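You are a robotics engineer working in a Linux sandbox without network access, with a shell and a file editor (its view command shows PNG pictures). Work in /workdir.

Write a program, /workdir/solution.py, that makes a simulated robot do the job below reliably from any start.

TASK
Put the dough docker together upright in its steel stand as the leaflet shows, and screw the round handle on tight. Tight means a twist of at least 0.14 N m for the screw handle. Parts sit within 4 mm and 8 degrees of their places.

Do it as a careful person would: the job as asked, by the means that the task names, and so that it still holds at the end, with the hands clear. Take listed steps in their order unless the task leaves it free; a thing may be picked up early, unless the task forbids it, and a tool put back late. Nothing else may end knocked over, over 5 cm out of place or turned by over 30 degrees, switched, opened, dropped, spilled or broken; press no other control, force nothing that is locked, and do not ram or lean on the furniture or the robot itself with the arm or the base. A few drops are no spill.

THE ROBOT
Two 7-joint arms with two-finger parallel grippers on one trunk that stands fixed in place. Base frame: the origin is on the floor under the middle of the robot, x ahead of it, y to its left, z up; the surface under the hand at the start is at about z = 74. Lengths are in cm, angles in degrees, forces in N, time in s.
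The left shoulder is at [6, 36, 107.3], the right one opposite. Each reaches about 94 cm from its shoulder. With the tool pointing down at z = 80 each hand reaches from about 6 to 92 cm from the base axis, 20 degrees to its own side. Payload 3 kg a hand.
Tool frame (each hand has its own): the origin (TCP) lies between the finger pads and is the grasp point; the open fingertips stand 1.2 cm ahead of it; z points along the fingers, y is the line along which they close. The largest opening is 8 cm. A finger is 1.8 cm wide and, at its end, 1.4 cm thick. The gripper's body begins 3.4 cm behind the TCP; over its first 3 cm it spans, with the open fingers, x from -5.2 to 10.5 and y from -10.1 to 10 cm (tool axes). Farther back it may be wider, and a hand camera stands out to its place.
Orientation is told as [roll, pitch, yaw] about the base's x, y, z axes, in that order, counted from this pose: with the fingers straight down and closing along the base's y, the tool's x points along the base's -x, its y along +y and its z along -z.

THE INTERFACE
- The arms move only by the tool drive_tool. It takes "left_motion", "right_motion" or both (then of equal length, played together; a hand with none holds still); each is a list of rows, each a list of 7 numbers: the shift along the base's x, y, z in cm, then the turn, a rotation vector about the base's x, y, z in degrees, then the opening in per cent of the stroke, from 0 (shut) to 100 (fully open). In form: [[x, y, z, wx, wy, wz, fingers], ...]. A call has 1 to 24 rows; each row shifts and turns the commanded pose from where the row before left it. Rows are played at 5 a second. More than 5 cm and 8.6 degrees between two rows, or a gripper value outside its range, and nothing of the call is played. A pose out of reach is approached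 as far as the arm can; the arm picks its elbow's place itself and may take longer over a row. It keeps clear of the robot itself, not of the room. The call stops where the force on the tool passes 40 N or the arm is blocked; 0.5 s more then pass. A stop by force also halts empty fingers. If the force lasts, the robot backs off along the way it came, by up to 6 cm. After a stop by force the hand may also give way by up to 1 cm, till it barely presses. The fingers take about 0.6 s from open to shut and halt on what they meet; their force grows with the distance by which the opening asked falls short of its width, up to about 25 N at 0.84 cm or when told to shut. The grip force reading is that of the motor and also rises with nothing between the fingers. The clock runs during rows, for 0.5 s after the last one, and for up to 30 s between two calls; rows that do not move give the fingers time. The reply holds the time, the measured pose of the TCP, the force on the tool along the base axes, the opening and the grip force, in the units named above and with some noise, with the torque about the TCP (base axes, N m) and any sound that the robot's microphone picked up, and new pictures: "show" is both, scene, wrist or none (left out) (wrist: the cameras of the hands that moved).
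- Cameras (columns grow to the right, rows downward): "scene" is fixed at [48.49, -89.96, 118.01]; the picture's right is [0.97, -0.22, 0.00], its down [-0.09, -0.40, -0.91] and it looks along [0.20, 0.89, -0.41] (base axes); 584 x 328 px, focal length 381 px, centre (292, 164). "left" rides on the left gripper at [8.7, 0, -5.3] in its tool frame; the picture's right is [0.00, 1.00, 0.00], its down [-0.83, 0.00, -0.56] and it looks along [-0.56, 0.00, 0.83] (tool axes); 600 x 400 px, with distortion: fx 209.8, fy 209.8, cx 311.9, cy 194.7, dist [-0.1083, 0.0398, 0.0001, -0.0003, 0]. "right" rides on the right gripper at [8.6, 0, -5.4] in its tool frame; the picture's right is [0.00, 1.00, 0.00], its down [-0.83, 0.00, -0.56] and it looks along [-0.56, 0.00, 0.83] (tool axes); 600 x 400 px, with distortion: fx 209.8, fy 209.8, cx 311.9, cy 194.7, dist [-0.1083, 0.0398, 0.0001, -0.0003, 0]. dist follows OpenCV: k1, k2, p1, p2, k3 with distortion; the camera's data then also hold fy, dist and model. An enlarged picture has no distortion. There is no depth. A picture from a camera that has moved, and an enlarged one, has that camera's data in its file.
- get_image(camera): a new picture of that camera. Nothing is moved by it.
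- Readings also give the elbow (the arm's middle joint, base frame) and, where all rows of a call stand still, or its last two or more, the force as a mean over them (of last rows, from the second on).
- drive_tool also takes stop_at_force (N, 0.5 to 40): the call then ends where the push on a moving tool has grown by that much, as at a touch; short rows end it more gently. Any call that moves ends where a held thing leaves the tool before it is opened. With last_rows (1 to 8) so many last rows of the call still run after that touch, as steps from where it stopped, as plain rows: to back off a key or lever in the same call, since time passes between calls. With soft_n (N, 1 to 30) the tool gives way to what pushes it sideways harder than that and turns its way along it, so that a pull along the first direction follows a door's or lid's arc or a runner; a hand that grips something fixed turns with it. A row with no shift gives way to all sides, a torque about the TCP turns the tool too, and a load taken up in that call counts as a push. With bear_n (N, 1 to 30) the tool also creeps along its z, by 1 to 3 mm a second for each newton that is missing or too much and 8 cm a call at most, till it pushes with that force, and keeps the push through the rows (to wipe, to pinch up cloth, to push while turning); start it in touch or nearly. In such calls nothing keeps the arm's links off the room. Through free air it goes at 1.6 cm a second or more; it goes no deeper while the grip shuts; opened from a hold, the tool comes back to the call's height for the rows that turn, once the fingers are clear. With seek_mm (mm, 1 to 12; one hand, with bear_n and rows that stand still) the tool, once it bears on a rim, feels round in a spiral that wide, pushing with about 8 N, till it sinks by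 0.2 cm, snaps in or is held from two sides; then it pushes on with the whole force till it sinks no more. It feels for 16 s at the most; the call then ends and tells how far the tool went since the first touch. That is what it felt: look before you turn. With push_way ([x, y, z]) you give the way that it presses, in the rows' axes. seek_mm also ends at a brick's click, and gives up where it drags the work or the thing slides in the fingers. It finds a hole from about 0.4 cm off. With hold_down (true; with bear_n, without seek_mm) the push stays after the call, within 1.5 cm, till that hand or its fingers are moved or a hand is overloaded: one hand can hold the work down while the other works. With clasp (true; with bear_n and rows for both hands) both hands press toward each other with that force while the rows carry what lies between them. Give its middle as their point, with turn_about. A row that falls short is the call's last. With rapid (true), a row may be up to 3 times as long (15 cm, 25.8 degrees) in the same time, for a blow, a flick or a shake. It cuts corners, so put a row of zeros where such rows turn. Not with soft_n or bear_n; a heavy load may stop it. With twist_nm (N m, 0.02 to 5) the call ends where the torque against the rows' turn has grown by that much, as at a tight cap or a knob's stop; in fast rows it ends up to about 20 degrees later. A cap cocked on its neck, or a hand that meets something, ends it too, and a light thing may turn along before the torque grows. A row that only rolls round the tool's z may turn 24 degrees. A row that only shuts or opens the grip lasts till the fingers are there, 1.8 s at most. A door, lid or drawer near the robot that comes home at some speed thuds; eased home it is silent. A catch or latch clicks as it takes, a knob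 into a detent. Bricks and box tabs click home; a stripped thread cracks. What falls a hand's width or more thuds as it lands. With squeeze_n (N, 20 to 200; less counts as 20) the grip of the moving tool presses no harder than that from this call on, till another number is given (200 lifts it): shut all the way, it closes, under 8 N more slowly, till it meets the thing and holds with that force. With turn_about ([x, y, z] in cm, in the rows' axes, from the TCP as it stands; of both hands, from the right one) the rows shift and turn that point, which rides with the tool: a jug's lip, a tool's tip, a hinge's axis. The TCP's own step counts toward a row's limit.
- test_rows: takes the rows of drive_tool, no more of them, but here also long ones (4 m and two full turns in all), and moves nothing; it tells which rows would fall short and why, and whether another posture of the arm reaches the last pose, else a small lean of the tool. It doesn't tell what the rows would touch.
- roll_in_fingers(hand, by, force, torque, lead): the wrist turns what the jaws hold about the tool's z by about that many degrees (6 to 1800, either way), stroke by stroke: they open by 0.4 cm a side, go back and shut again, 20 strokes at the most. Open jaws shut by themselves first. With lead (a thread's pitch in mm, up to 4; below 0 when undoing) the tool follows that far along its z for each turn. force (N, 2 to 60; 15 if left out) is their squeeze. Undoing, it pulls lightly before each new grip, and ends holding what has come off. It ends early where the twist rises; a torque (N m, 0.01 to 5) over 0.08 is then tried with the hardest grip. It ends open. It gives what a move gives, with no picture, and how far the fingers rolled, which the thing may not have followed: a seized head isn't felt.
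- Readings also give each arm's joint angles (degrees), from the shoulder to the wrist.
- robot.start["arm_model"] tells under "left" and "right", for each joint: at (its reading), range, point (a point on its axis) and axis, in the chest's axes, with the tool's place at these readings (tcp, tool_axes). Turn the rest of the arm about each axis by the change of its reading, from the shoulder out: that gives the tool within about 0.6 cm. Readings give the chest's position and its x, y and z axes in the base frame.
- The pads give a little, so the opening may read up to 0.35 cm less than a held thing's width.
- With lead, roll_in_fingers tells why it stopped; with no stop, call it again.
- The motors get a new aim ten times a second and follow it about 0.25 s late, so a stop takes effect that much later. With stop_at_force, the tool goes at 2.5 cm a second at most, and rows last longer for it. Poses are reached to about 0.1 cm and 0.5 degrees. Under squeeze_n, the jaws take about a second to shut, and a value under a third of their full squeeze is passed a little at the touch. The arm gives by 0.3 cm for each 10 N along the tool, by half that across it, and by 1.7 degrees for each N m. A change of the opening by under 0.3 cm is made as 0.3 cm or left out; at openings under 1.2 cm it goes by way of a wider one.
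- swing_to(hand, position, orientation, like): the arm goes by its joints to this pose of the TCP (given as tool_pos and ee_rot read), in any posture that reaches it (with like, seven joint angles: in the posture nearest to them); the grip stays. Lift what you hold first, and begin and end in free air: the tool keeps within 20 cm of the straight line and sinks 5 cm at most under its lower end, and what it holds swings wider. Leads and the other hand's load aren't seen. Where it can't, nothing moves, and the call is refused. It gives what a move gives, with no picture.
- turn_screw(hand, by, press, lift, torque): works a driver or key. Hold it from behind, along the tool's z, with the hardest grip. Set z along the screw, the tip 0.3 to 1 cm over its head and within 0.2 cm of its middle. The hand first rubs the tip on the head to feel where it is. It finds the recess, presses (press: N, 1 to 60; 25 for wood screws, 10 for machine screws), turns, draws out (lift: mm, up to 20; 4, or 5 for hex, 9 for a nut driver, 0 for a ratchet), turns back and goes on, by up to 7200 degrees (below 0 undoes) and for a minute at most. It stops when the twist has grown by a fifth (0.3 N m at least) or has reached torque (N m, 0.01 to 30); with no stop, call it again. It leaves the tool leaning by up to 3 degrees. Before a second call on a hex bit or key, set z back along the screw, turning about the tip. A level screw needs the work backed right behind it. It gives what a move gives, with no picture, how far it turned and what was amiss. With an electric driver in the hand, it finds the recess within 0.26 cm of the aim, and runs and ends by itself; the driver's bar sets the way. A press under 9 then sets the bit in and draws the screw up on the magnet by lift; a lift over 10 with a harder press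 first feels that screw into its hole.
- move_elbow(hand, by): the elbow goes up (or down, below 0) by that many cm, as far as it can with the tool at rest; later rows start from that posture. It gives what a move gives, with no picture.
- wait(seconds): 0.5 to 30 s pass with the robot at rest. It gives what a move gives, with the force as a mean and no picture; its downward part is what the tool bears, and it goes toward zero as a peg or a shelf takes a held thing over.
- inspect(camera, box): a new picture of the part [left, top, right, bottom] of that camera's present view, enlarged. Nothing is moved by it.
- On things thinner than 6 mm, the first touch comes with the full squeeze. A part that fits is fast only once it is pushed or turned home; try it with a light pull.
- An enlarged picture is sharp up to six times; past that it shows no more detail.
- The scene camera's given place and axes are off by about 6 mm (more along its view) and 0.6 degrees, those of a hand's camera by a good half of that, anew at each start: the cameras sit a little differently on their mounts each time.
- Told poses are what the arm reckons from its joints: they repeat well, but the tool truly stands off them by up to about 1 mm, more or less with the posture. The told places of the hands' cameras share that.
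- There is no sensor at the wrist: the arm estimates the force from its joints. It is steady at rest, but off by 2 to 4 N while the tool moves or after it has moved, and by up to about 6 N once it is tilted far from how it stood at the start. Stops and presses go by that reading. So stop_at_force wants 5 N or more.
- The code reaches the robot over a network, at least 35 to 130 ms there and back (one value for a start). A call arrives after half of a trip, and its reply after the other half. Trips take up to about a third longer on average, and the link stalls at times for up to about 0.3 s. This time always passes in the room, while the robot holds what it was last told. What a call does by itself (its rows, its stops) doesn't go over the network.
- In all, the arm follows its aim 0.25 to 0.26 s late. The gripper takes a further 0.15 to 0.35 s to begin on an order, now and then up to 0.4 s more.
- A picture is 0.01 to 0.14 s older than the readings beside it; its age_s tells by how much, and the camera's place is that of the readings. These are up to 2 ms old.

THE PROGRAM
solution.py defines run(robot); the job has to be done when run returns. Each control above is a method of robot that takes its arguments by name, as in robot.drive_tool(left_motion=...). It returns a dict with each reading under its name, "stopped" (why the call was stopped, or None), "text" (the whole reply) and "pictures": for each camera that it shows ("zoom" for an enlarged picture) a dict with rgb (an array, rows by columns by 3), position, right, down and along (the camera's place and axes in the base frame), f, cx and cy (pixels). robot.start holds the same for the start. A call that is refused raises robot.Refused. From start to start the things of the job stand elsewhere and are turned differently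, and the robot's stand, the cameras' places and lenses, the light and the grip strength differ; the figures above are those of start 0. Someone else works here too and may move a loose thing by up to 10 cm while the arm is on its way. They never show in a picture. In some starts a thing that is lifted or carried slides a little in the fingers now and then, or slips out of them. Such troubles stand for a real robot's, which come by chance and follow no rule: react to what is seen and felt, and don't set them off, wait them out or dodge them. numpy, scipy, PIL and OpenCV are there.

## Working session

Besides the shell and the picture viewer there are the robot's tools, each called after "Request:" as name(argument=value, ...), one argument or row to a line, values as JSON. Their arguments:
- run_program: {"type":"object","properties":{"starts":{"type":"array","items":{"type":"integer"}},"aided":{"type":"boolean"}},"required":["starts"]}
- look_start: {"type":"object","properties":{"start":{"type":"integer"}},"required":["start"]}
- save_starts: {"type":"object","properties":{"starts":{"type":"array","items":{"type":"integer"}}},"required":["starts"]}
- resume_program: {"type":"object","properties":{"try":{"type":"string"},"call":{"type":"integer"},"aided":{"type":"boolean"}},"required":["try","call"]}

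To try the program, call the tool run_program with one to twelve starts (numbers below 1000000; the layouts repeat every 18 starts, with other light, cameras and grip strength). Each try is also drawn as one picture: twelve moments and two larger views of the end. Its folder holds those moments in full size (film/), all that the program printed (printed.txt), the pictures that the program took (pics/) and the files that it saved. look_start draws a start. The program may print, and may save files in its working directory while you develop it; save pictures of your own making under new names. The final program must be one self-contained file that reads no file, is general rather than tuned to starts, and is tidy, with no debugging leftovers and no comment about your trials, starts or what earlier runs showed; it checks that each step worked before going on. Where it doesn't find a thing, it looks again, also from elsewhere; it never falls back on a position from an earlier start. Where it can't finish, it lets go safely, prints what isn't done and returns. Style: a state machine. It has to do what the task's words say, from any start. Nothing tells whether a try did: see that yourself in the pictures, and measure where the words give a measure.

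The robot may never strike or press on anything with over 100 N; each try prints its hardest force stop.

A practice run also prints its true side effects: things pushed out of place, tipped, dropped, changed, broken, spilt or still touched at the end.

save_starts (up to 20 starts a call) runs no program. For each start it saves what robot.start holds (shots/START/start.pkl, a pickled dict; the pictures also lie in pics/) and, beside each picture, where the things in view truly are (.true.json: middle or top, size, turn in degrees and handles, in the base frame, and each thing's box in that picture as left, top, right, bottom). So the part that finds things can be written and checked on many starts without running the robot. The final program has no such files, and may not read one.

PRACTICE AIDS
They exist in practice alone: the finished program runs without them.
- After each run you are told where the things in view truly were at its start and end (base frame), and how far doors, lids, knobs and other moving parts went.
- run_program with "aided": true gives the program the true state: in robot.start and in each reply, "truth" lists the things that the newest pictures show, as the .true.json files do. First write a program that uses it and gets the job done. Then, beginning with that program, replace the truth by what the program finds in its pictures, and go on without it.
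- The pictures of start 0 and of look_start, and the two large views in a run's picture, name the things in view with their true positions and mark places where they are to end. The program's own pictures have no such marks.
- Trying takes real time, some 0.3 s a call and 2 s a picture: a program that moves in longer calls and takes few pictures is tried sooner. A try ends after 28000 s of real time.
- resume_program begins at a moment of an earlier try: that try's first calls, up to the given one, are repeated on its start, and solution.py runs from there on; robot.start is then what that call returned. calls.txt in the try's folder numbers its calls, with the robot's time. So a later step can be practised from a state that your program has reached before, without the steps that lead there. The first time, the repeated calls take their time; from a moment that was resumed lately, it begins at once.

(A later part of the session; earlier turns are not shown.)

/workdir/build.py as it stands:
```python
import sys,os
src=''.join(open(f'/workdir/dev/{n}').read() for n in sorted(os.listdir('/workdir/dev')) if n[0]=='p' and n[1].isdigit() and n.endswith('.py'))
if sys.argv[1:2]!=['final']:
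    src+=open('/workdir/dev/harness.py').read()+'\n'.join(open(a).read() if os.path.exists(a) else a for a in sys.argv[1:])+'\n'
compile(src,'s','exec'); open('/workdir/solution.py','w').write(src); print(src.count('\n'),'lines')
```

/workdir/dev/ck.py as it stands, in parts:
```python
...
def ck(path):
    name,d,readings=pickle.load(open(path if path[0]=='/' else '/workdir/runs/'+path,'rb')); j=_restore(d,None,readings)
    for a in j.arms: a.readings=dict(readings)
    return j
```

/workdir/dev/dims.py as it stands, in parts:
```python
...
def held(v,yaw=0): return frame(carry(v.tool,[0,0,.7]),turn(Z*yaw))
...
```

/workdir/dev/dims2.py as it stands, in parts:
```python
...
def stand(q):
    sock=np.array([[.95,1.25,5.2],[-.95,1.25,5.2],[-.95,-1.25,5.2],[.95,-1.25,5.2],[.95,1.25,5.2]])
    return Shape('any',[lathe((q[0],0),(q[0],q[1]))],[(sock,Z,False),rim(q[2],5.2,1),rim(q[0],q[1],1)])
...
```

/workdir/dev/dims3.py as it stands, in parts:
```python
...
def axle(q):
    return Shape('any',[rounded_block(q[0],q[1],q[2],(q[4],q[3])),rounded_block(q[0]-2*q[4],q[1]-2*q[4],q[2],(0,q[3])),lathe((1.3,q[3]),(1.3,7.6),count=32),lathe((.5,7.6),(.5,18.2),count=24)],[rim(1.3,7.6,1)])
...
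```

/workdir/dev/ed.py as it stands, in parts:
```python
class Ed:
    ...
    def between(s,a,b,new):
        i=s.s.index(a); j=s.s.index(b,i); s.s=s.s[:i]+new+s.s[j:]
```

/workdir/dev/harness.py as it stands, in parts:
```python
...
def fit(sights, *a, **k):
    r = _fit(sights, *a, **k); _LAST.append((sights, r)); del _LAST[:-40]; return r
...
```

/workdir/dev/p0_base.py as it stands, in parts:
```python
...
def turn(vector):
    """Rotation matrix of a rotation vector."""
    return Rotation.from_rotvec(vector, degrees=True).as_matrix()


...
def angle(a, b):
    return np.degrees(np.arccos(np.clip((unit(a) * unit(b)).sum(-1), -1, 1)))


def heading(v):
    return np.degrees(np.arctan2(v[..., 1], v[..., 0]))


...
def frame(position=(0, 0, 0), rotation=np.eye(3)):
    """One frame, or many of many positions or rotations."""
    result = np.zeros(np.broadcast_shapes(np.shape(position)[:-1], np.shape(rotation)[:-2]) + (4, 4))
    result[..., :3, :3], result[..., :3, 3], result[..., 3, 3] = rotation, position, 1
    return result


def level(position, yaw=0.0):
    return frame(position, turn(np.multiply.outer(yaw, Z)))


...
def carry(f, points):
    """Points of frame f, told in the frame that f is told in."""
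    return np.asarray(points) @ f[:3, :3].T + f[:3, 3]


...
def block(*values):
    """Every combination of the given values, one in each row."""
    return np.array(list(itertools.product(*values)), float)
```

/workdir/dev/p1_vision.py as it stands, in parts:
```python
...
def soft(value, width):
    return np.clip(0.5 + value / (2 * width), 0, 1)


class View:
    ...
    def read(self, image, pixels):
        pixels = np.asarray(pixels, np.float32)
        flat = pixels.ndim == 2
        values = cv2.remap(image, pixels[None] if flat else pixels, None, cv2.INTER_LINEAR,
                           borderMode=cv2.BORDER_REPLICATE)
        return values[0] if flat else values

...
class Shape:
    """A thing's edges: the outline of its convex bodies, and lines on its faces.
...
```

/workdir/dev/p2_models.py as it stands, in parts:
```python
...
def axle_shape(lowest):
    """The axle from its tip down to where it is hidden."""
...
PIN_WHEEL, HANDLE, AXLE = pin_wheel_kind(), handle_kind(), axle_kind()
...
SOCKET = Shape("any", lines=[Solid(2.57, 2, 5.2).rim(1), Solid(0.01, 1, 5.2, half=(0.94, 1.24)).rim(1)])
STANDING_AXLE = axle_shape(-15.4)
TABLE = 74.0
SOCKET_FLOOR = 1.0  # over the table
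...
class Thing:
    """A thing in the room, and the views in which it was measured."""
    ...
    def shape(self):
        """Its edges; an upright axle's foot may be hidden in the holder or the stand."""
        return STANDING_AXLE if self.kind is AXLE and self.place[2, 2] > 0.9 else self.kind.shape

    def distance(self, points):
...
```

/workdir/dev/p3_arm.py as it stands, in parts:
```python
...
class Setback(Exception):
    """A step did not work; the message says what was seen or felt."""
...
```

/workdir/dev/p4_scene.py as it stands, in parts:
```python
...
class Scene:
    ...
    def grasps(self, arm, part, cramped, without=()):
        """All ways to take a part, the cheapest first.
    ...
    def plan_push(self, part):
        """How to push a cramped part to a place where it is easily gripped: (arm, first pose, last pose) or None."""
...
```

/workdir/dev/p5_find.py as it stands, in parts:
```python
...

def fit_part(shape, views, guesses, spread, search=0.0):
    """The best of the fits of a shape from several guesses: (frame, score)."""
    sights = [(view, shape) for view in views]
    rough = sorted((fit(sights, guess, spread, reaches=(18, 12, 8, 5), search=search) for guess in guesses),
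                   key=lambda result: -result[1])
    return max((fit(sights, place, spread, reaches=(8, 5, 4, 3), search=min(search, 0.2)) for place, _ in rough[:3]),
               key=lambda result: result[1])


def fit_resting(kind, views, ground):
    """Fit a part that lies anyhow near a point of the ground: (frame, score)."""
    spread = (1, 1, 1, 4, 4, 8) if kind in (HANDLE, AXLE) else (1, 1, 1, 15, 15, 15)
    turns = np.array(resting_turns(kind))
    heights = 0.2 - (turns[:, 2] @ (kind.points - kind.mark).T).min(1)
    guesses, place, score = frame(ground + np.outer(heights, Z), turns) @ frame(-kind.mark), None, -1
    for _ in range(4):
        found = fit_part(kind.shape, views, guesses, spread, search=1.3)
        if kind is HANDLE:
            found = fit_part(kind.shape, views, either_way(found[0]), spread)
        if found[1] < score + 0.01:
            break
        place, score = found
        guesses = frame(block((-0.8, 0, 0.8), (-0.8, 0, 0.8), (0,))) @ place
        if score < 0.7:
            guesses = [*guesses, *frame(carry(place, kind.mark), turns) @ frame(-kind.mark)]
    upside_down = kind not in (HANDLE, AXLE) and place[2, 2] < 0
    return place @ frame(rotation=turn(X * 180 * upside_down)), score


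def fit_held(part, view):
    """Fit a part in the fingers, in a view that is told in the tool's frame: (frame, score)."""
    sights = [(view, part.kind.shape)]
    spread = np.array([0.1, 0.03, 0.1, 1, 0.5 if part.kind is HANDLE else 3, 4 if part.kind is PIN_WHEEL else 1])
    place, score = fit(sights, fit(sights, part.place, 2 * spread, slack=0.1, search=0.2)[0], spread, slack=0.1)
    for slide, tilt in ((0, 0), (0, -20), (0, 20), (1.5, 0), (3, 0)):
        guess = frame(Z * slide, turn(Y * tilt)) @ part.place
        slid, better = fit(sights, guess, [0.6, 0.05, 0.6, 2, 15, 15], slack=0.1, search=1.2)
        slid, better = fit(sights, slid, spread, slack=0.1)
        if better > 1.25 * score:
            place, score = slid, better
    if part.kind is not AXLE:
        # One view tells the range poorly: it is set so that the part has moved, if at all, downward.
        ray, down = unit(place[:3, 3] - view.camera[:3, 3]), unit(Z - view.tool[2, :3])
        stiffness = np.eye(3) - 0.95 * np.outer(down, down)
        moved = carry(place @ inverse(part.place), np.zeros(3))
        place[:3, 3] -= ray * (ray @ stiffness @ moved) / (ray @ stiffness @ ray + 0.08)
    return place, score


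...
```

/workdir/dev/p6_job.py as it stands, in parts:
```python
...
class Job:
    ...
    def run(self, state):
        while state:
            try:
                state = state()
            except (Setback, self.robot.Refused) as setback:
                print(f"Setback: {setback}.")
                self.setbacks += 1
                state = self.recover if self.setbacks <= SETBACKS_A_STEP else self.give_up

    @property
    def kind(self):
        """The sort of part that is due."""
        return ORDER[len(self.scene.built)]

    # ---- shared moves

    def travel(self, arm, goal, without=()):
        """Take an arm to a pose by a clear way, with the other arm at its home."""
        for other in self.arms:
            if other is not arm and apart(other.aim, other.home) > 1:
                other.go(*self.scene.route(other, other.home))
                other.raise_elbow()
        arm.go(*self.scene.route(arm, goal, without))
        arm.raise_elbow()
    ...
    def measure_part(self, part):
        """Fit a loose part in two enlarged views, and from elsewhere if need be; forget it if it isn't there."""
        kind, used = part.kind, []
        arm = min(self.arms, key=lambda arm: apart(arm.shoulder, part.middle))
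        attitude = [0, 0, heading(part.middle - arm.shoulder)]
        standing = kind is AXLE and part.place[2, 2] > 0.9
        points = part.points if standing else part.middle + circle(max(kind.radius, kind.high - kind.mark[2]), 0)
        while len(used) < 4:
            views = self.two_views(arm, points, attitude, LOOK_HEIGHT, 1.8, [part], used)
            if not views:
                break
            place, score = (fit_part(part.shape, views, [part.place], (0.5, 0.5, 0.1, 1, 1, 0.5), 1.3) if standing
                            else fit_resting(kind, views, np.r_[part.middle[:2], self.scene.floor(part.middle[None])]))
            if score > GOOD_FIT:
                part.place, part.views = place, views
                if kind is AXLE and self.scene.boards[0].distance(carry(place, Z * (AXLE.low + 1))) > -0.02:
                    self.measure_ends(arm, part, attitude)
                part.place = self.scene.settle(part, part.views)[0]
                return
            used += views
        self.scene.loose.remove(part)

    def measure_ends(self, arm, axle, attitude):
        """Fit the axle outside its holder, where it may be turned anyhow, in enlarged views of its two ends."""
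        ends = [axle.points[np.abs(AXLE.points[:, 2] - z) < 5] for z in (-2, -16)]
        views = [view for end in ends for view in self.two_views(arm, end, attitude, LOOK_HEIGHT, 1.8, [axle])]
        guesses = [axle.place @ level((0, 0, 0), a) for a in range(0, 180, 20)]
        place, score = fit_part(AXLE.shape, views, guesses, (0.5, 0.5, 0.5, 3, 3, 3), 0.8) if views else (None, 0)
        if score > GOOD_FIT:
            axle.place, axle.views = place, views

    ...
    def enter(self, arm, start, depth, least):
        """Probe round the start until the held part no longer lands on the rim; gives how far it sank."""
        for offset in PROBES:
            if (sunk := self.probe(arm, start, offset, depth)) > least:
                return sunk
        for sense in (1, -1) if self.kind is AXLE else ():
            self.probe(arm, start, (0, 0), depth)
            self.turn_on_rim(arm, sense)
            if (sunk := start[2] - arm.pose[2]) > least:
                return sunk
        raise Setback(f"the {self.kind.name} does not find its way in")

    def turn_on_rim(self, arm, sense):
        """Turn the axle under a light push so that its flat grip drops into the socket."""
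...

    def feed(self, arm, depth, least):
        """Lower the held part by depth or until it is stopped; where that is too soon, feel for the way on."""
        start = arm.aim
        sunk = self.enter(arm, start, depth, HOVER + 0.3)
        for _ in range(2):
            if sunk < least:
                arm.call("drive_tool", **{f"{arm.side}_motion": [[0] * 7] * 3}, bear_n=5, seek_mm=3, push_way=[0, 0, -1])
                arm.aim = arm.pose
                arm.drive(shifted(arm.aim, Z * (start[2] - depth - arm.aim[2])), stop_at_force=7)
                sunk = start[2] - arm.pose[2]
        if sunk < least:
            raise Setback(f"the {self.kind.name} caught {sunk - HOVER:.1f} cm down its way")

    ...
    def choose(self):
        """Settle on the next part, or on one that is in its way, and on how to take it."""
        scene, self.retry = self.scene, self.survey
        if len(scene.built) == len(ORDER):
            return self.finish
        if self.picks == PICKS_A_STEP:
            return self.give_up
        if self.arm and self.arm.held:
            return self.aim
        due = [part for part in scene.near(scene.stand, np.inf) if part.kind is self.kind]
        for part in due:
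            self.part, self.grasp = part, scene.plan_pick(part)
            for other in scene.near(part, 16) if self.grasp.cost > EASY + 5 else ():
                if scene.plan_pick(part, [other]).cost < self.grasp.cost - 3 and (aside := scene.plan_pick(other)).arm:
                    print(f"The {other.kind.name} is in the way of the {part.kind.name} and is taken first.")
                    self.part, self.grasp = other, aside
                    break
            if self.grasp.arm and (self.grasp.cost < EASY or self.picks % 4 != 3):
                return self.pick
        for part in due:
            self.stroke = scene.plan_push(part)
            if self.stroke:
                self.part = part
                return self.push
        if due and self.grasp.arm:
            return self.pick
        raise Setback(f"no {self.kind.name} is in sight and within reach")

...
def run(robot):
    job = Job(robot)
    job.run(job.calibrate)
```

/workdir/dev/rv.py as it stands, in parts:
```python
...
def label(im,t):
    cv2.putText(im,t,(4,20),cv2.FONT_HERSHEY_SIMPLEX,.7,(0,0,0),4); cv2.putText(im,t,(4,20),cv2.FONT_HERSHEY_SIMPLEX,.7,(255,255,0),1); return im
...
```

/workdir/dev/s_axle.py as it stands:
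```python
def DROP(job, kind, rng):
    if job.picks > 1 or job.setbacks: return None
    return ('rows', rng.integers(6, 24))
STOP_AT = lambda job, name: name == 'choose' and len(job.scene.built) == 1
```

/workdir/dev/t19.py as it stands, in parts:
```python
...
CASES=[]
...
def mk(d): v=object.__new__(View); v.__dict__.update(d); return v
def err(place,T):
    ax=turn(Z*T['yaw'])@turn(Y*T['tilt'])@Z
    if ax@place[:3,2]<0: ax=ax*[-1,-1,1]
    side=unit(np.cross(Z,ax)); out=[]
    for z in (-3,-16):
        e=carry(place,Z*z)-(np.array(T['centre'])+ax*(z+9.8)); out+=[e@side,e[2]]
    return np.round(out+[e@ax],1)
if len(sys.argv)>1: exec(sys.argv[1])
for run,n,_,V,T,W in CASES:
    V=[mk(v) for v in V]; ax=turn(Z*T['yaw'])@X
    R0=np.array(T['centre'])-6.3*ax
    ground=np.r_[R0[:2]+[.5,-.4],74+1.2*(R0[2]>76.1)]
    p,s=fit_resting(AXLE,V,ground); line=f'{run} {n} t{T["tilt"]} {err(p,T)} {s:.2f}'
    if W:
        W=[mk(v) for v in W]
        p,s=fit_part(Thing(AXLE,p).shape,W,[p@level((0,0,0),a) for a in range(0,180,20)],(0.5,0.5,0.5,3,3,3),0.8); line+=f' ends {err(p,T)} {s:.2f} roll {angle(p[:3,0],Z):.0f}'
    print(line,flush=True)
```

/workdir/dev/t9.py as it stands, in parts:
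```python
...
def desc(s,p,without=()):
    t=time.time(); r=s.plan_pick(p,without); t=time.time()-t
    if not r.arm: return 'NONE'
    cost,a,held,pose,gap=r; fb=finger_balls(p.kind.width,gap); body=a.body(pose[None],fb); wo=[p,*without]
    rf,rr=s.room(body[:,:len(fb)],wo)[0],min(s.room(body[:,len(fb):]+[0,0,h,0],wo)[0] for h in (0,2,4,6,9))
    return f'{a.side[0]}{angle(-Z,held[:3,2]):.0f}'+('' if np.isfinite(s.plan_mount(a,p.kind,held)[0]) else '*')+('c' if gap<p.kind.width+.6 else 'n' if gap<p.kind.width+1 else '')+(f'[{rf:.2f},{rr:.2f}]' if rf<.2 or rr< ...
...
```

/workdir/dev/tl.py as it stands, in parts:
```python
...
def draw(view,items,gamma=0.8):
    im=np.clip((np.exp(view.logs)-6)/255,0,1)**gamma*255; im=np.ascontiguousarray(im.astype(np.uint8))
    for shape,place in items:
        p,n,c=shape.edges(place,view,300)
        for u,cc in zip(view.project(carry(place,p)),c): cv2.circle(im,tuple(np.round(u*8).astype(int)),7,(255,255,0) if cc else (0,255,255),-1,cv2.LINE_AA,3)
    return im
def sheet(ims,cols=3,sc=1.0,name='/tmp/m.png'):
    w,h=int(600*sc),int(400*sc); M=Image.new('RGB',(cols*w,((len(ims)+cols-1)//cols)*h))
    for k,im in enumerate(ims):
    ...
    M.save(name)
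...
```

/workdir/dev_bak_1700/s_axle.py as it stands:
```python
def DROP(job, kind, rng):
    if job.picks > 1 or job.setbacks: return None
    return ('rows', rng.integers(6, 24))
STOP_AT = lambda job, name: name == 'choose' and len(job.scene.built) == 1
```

```bash
cd /workdir && export OMP_NUM_THREADS=1 OPENBLAS_NUM_THREADS=1 && cat > /tmp/e.py <<'EOF'
exec(open('/workdir/dev/ed.py').read())
with Ed('p2_models.py') as e:
    e('''STANDING_AXLE = axle_shape(-15.4)
''','''STANDING_AXLE = axle_shape(-15.4)  # its foot may be hidden in the holder or the stand
LYING_AXLE = Shape("grey", AXLE.shape.bodies, AXLE.shape.lines)  # its rod no longer mirrors the wood
''')
    e('''        """Its edges; an upright axle's foot may be hidden in the holder or the stand."""
        return STANDING_AXLE if self.kind is AXLE and self.place[2, 2] > 0.9 else self.kind.shape
''','''        if self.kind is AXLE:
            return STANDING_AXLE if self.upright else LYING_AXLE
        return self.kind.shape
''')
    e('''    @property
    def shape(self):
''','''    @property
    def upright(self):
        return self.place[2, 2] > 0.9

    @property
    def shape(self):
''')
with Ed('p5_find.py') as e:
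    e.between('''def fit_part(shape''','''def fit_resting(''','''def fit_part(shape, views, guesses, spread, search=0.0):
    """The best of the fits of a shape from several guesses: (frame, score)."""
    def attempt(guess, reaches, reach):
        place, score = fit([(view, shape) for view in views], guess, spread, reaches, reach)
        sunk = TABLE - carry(place, np.vstack(shape.bodies))[:, 2].min()  # so deep, it has been laid on its shadow
        return place, score * soft(0.9 - sunk, 0.4)

    rough = sorted((attempt(guess, (18, 12, 8, 5), search) for guess in guesses), key=lambda result: -result[1])
    return max((attempt(place, (8, 5, 4, 3), min(search, 0.2)) for place, _ in rough[:3]), key=lambda result: result[1])


''')
    e('''        found = fit_part(kind.shape, views, guesses, spread, search=1.3)
''','''        found = fit_part(LYING_AXLE if kind is AXLE else kind.shape, views, guesses, spread, search=1.3)
''')
    e('''def fit_held(part, view):
''','''def fit_turned_axle(axle, views):
    """Fit the axle however its flat grip is turned; lying, it rests on one of the grip's sides: (frame, score)."""
    along = axle.place[:3, 2]
    square = frame(axle.place[:3, 3], turn(Z * heading(along)) @ turn(Y * angle(along, Z)))
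    guesses = [square @ level((0, 0, 0), a) for a in range(0, 180, 20 if axle.upright else 90)]
    return fit_part(AXLE.shape if axle.upright else LYING_AXLE, views, guesses, (0.3, 0.3, 0.3, 1, 1, 3), search=0.5)


def fit_held(part, view):
''')
with Ed('p6_job.py') as e:
    e('''        guesses = [axle.place @ level((0, 0, 0), a) for a in range(0, 180, 20)]
        place, score = fit_part(AXLE.shape, views, guesses, (0.5, 0.5, 0.5, 3, 3, 3), 0.8) if views else (None, 0)
''','''        place, score = fit_turned_axle(axle, views) if views else (None, 0)
''')
    e('''kind is AXLE and part.place[2, 2] > 0.9''','''kind is AXLE and part.upright''')
    e.between('''        for sense in (1, -1) if self.kind is AXLE''','''    def feed(''','''        raise Setback(f"the {self.kind.name} does not find its way in")

''')
    e('''            return self.pick
        raise Setback(f"no {self''','''            return self.pick
        for part in due:
            part.views = []
        raise Setback(f"no {self''')
s=open('/workdir/dev/t19.py').read()
s=s.replace("p,s=fit_part(Thing(AXLE,p).shape,W,[p@level((0,0,0),a) for a in range(0,180,20)],(0.5,0.5,0.5,3,3,3),0.8);","p,s=fit_turned_axle(Thing(AXLE,p),W);").replace("{err(p,T)} {s:.2f}'\n","{err(p,T)} {s:.2f} roll {angle(p[:3,0],Z):.0f}'\n")
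open('/workdir/dev/t19.py','w').write(s)
EOF
cat dev/ed.py; python3 /tmp/e.py; sed -n '/def enter/,/def feed/p' dev/p6_job.py; python3 dev/t19.py
```

```text
class Ed:
    def __init__(s,p): s.p='/workdir/dev/'+p; s.s=open(s.p).read()
    def __enter__(s): return s
    def __exit__(s,t,*a):
        if t is None: open(s.p,'w').write(s.s)
    def __call__(s,a,b):
        assert s.s.count(a)==1,(s.s.count(a),a)
        s.s=s.s.replace(a,b)
    def between(s,a,b,new):
        i=s.s.index(a); j=s.s.index(b,i); s.s=s.s[:i]+new+s.s[j:]
    def enter(self, arm, start, depth, least):
        """Probe round the start until the held part no longer lands on the rim; gives how far it sank."""
        for offset in PROBES:
            if (sunk := self.probe(arm, start, offset, depth)) > least:
                return sunk
        raise Setback(f"the {self.kind.name} does not find its way in")

    def feed(self, arm, depth, least):
024_start19 20 t87 [-0.2 -0.3 -0.2 -0.2 -0.2] 0.66 roll 115
024_start19 26 t87 [-0.2 -0.2 -0.2 -0.1 -0.1] 0.62 roll 116
024_start19 30 t95 [ 0.5 -0.3  0.2 -0.3 -0. ] 0.70 roll 164
024_start19 37 t95 [ 0.5 -0.2  0.1 -0.2  0. ] 0.74 roll 156
024_start19 42 t95 [ 0.5 -0.3  0.1 -0.2 -0. ] 0.75 roll 162
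024_start19 49 t95 [ 0.5 -0.3  0.1 -0.2  0. ] 0.72 roll 162
024_start19 54 t95 [ 0.5 -0.3  0.2 -0.3 -0.1] 0.76 roll 158
024_start19 60 t95 [ 0.5 -0.2  0.1 -0.2  0. ] 0.75 roll 157
024_start22 15 t88 [-0.2 -0.2 -0.2 -0.2  0.2] 0.88 roll 100
026_start19 20 t89 [-0.4 -0.3 -0.4 -0.2  0.1] 0.72 roll 101 ends [-0.3 -0.4 -0.2 -0.4 -0.1] 0.41 roll 92
026_start19 27 t89 [-0.7 -1.1 -0.3  0.1 -0.2] 0.60 roll 121 ends [-0.4 -0.7 -0.3 -0.5 -0.5] 0.25 roll 91
026_start19 35 t89 [-0.3 -0.3 -0.3 -0.2 -0. ] 0.68 roll 102 ends [-0.2 -0.6 -0.2 -0.4 -0.1] 0.37 roll 89
026_start19 42 t89 [-0.3 -0.2 -0.3 -0.1 -0. ] 0.72 roll 102 ends [-0.2 -0.3 -0.2 -0.3 -0.1] 0.41 roll 89
026_start19 48 t89 [-0.3 -0.2 -0.3 -0.1 -0. ] 0.70 roll 102 ends [-0.2 -0.1 -0.3 -0.2 -0.1] 0.46 roll 95
026_start22 15 t87 [ 0.1 -0.1 -0.  -0.2 -0.8] 0.73 roll 97 ends [ 0.  -0.1 -0.  -0.1 -0.8] 0.37 roll 92
026_start27 17 t89 [-0.3 -0.2 -0.3 -0.1 -0.1] 0.83 roll 101
026_start27 19 t89 [ 0.2 -0.3 -0.   0.4 12.9] 0.51 roll 82
026_start31 18 t87 [ 0.3 -0.2  0.3 -0.3  0.1] 0.79 roll 162 ends [ 0.2 -0.4  0.1 -0.5  0.1] 0.44 roll 177
```

```bash
cd /workdir && export OMP_NUM_THREADS=1 OPENBLAS_NUM_THREADS=1 && python3 - <<'EOF'
s=open('/workdir/dev/t19.py').read()
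s=s.replace("    print(line,flush=True)","        ims+=[label(draw(v,[(LYING_AXLE,p)]),f'{run[-2:]} {n} v{v.idx} {s:.2f}') for v in W]\n    print(line,flush=True)").replace("for run,n,_,V,T,W in CASES:","ims=[]\nfor run,n,_,V,T,W in CASES:")+"sheet(ims[:12],4,.75)\n"
open('/workdir/dev/t19.py','w').write(s)
EOF
python3 dev/t19.py "CASES=[CASES[i] for i in (9,14,17)]"
```

```text
026_start19 20 t89 [-0.4 -0.3 -0.4 -0.2  0.1] 0.72 roll 101 ends [-0.3 -0.4 -0.2 -0.4 -0.1] 0.41 roll 92
026_start22 15 t87 [ 0.1 -0.1 -0.  -0.2 -0.8] 0.73 roll 97 ends [ 0.  -0.1 -0.  -0.1 -0.8] 0.37 roll 92
026_start31 18 t87 [ 0.3 -0.2  0.3 -0.3  0.1] 0.79 roll 162 ends [ 0.2 -0.4  0.1 -0.5  0.1] 0.44 roll 177
```

View /tmp/m.png

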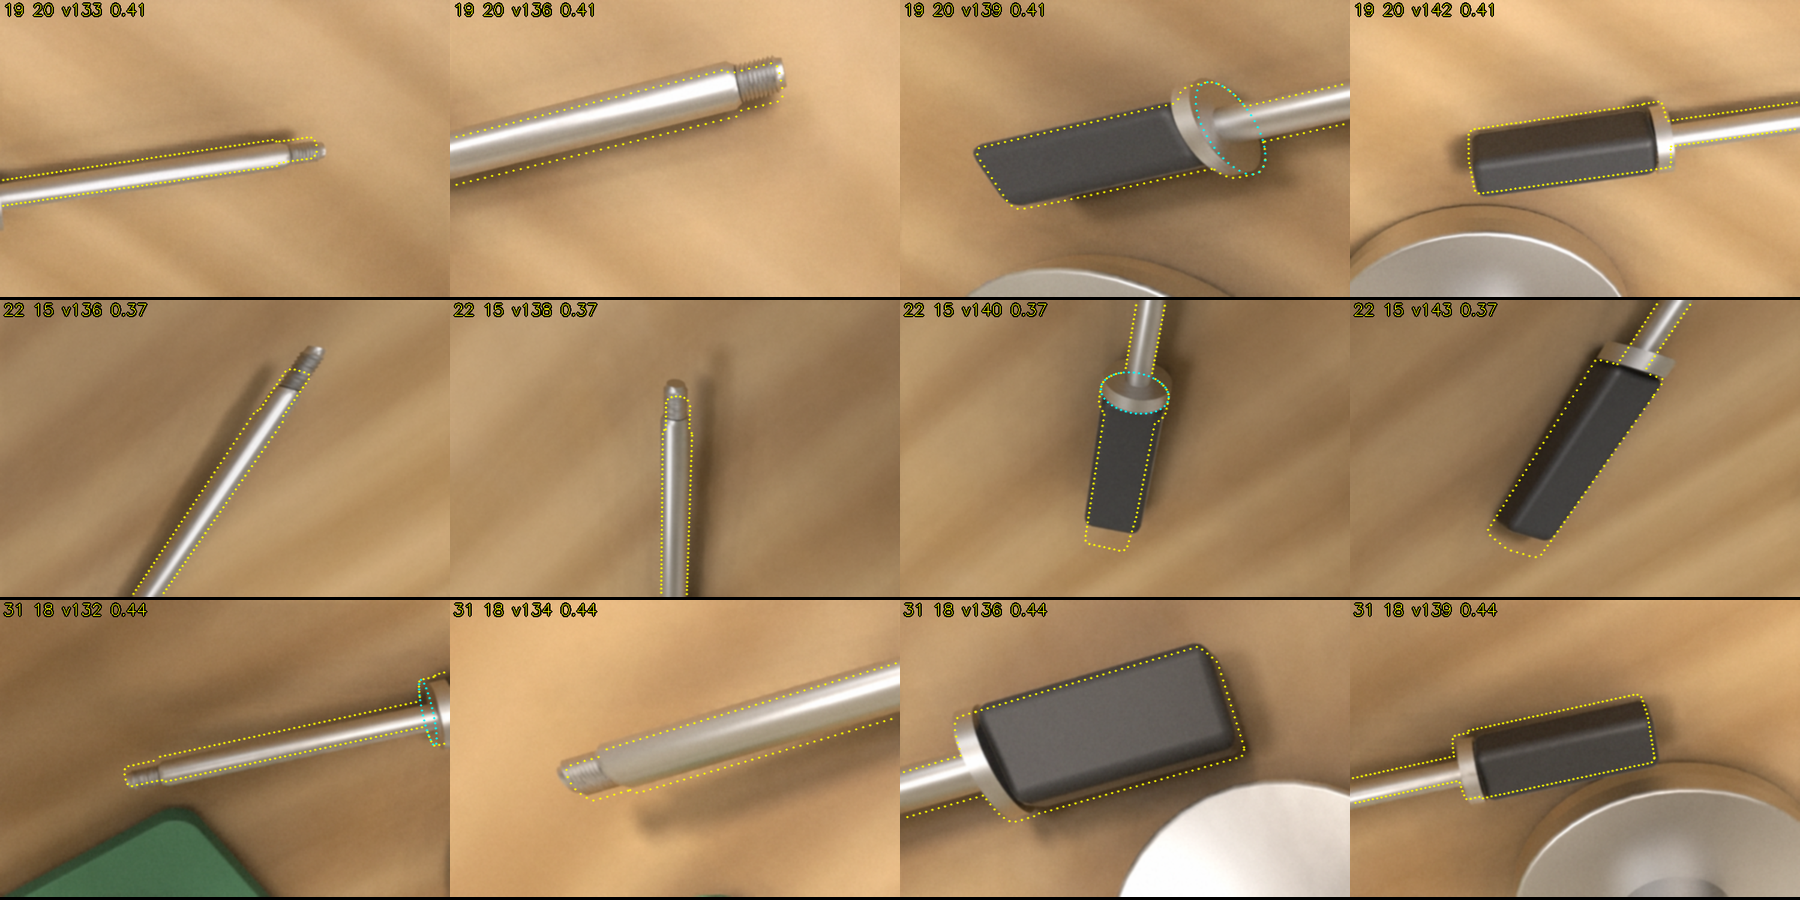

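```bash
cd /workdir && export OMP_NUM_THREADS=1 OPENBLAS_NUM_THREADS=1 && cat > /tmp/a.py <<'EOF'
exec(open('/workdir/dev/t19.py').read().split("if len(sys.argv)>1")[0])
for i in (9,10,11,12,13,14,17):
    run,n,_,V,T,W=CASES[i]; W=[mk(v) for v in W]; V=[mk(v) for v in V]
    ax=turn(Z*T['yaw'])@turn(Y*T['tilt'])@Z
    print(run,n)
    for shape in (LYING_AXLE,AXLE.shape):
      out=''
      for a in (0,90):
        g=frame(np.array(T['centre'])+9.8*ax,turn(Z*T['yaw'])@turn(Y*T['tilt'])@turn(Z*a))
        p,s=fit([(v,shape) for v in W],g,(0.3,0.3,0.3,1,1,3),reaches=(18,12,8,5,4,3)); out+=f' | {a} {err(p,T)} {s:.2f} '+str(np.round([fit([(v,shape)],p,(0.03,0.03,0.03,.1,.1,.1),reaches=(5,3))[1] for v in W],2))
      print(out)
EOF
python3 /tmp/a.py
```

```text
026_start19 20
 | 0 [-0.1  0.  -0.1 -0.1  0. ] 0.32 [0.51 0.37 0.27 0.4 ] | 90 [-0.1 -0.1 -0.1 -0.2  0. ] 0.47 [0.44 0.06 0.62 0.39]
 | 0 [-0.2 -0.  -0.1 -0.   0. ] 0.42 [0.82 0.81 0.38 0.43] | 90 [-0.2 -0.1 -0.2 -0.2 -0. ] 0.67 [0.75 0.81 0.72 0.31]
026_start19 27
 | 0 [-0.1 -0.  -0.1 -0.2 -0.1] 0.31 [0.46 0.12 0.25 0.18] | 90 [-0.1 -0.1 -0.1 -0.2 -0.1] 0.44 [0.45 0.13 0.59 0.21]
 | 0 [-0.1 -0.  -0.2 -0.1 -0. ] 0.51 [0.76 0.85 0.39 0.51] | 90 [-0.1 -0.1 -0.2 -0.2 -0.1] 0.69 [0.74 0.84 0.74 0.26]
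026_start19 35
 | 0 [-0.  -0.3  0.1  0.  -0. ] 0.23 [0.05 0.24 0.19 0.27] | 90 [-0.1 -0.1 -0.1 -0.2 -0. ] 0.33 [0.34 0.18 0.43 0.5 ]
 | 0 [-0.1 -0.2 -0.1 -0.   0. ] 0.29 [0.48 0.69 0.2  0.39] | 90 [-0.1 -0.2 -0.2 -0.3 -0. ] 0.62 [0.53 0.71 0.63 0.71]
026_start19 42
 | 0 [-0.1 -0.2 -0.   0.1 -0. ] 0.31 [0.29 0.32 0.17 0.26] | 90 [-0.1 -0.1 -0.2 -0.2 -0. ] 0.42 [0.39 0.35 0.5  0.37]
 | 0 [-0.2 -0.3  0.   0.   0. ] 0.29 [0.43 0.44 0.26 0.24] | 90 [-0.1 -0.2 -0.2 -0.3 -0. ] 0.50 [0.5  0.71 0.59 0.75]
026_start19 48
 | 0 [-0.2 -0.1 -0.2 -0.2 -0. ] 0.27 [0.33 0.37 0.33 0.23] | 90 [-0.1 -0.1 -0.3 -0.2 -0. ] 0.47 [0.42 0.42 0.46 0.62]
 | 0 [-0.2 -0.1  0.1  0.  -0. ] 0.36 [0.48 0.39 0.27 0.29] | 90 [-0.2 -0.1 -0.3 -0.2 -0.1] 0.50 [0.69 0.8  0.57 0.72]
026_start22 15
 | 0 [-0.  -0.2 -0.1 -0.3 -0.2] 0.41 [0.48 0.17 0.6  0.47] | 90 [-0.  -0.1 -0.1 -0.2 -0.1] 0.37 [0.49 0.37 0.29 0.74]
 | 0 [-0.  -0.1 -0.1 -0.3 -0.1] 0.64 [0.69 0.29 0.6  0.62] | 90 [ 0.  -0.1 -0.1 -0.2 -0.1] 0.58 [0.68 0.67 0.45 0.84]
026_start31 18
 | 0 [ 0.1 -0.4  0.1 -0.6  0.2] 0.40 [0.31 0.15 0.35 0.17] | 90 [ 0.   0.3  0.   0.2 -0.1] 0.43 [0.12 0.23 0.38 0.29]
 | 0 [ 0.2 -0.2  0.1 -0.3  0.1] 0.65 [0.6  0.73 0.72 0.6 ] | 90 [ 0.1  0.1  0.   0.  -0.1] 0.49 [0.8  0.22 0.41 0.67]
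```

```bash
cd /workdir && export OMP_NUM_THREADS=1 OPENBLAS_NUM_THREADS=1 && cat > /tmp/e.py <<'EOF'
exec(open('/workdir/dev/ed.py').read())
with Ed('p2_models.py') as e:
    e('''LYING_AXLE = Shape("grey", AXLE.shape.bodies, AXLE.shape.lines)  # its rod no longer mirrors the wood
''','''DISTANT_AXLE = Shape("grey", AXLE.shape.bodies, AXLE.shape.lines)  # from afar, only colour tells it from its shadow
''')
    e('''        if self.kind is AXLE:
            return STANDING_AXLE if self.upright else LYING_AXLE
        return self.kind.shape
''','''        return STANDING_AXLE if self.kind is AXLE and self.upright else self.kind.shape
''')
with Ed('p5_find.py') as e:
    e('LYING_AXLE if kind','DISTANT_AXLE if kind')
    e.between('''    guesses = [square @''','''def fit_held''','''    guesses = [frame(Z * up) @ square @ level(Z * slide, a)
               for a, slide, up in block(range(0, 180, 20 if axle.upright else 90), (0, -0.6, 0.6), (0, 0.5))]
    return fit_part(AXLE.shape, views, guesses, (0.3, 0.3, 0.3, 1, 1, 3), search=0.3)


''')
EOF
python3 /tmp/e.py; sed -i 's/LYING_AXLE/AXLE.shape/' dev/t19.py; python3 dev/t19.py "CASES=CASES[9:]"
```

```text
026_start19 20 t89 [-0.4 -0.3 -0.4 -0.2  0.1] 0.72 roll 101 ends [-0.2 -0.1 -0.2 -0.2  0. ] 0.69 roll 91
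026_start19 27 t89 [-0.7 -1.1 -0.3  0.1 -0.2] 0.60 roll 121 ends [-0.4 -0.7 -0.3 -0.4 -0.2] 0.47 roll 92
026_start19 35 t89 [-0.3 -0.3 -0.3 -0.2 -0. ] 0.68 roll 102 ends [-0.1 -0.2 -0.2 -0.3 -0. ] 0.62 roll 89
026_start19 42 t89 [-0.3 -0.2 -0.3 -0.1 -0. ] 0.72 roll 102 ends [-0.2 -0.2 -0.2 -0.2 -0.1] 0.69 roll 89
026_start19 48 t89 [-0.3 -0.2 -0.3 -0.1 -0. ] 0.70 roll 102 ends [-0.2 -0.1 -0.3 -0.2 -0. ] 0.72 roll 95
026_start22 15 t87 [ 0.1 -0.1 -0.  -0.2 -0.8] 0.73 roll 97 ends [ 0.  -0.1 -0.1 -0.3 -0.2] 0.65 roll 176
026_start27 17 t89 [-0.3 -0.2 -0.3 -0.1 -0.1] 0.83 roll 101
026_start27 19 t89 [ 0.2 -0.3 -0.   0.4 12.9] 0.51 roll 82
026_start31 18 t87 [ 0.3 -0.2  0.3 -0.3  0.1] 0.79 roll 162 ends [ 0.2 -0.2  0.1 -0.3  0.1] 0.67 roll 176
```

```bash
cd /workdir && export OMP_NUM_THREADS=1 OPENBLAS_NUM_THREADS=1 && ls runs/026_start27/ck* | head -5; cat > /tmp/a.py <<'EOF'
exec(open('/workdir/dev/t9.py').read().split("if __name__")[0])
j=ck('026_start27/ck_0132.pkl'); s=j.scene
p=[p for p in s.loose if p.kind is AXLE][0]
ax=turn(Z*112)@turn(Y*89)@Z
p.place=frame(np.array([78.9,-5.3,75.3])+9.8*ax,turn(Z*112)@turn(Y*89)@turn(Z*90)); print(p.place[:3,3])
print(desc(s,p)); t=time.time(); print(s.plan_push(p),time.time()-t)
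for a in s.arms: print([ (round(g.cost),round(angle(-Z,g.held[:3,2]))) for g in s.grasps(a,p,True)[:10]])
EOF
python3 /tmp/a.py; cat dev/t14.py
```

```text
runs/026_start27/ck_0081.pkl
runs/026_start27/ck_0088.pkl
runs/026_start27/ck_0090.pkl
runs/026_start27/ck_0132.pkl
runs/026_start27/ck_0153.pkl
[75.229  3.785 75.471]
NONE
(<__main__.Arm object at 0x7fd6301ac7d0>, array([ 82.137, -17.446,  75.708,  -5.111, -11.954,  11.061]), array([ 81.269, -12.522,  75.708,  -5.111, -11.954,  11.061])) 2.169161558151245
[]
[]
# Monte Carlo: fallen parts round the stand
exec(open('/workdir/dev/t9.py').read().split('\nif __name__')[0])
def case(L,i):
    rng=np.random.default_rng(1000*L+i)
    j=ck(LAY[L]+'/ck_9999.pkl'); s=j.scene; n=rng.integers(1,11); 
    for p in s.loose: p.place=s.settle(p,p.views)[0]; p.views=[]
    for kind in ORDER[:n+1]:
        p=min([p for p in s.loose if p.kind is kind],key=lambda p:apart(p.middle,s.stand.middle)); s.loose.remove(p)
    full(s,n); kind=ORDER[n]
    while True:
        r=rng.uniform(3.5,7) if rng.random()<.35 else rng.uniform(8,17); a=rng.uniform(0,360)
        xy=s.stand.place[:3,3]+r*turn(Z*a)[:,0]
        axes=turn(Z*rng.uniform(0,360))@turn(Y*90*(kind is HANDLE))
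        for floor in (0,1.2,2):
            part=Thing(kind,frame(xy,axes)); part.place[2,3]+=TABLE+floor+.02-part.points[:,2].min()
            pts=np.vstack([part.points,part.middle]); d=s.distance(pts)
            if d.min()>0 and s.distance(part.middle[None]*[1,1,0]+Z*(TABLE+floor+.02))[0]<.05 and s.leaflet.distance(pts*[1,1,0]+Z*80).min()>-5: break
        else: continue
        if part.points[:,0].max()<s.leaflet.place[0,3]+.3: break
    s.loose.append(part); return j,s,part,r,a,n
if __name__=='__main__':
    for L in map(int,sys.argv[1:]):
        out=[]
        for i in range(8):
            j,s,part,r,a,n=case(L,i); d=desc(s,part)
            if d=='NONE' or '$' in d: out.append(f'{i}:{part.kind.name[:3]} r{r:.1f} a{wrap(a):.0f} x{part.middle[0]:.0f} {d}')
        print(L,s.stand.place[:2,3].round(),' | '.join(out),flush=True)
```

```bash
cd /workdir && python3 build.py dev/s_axle.py
```

```text
1916 lines
```

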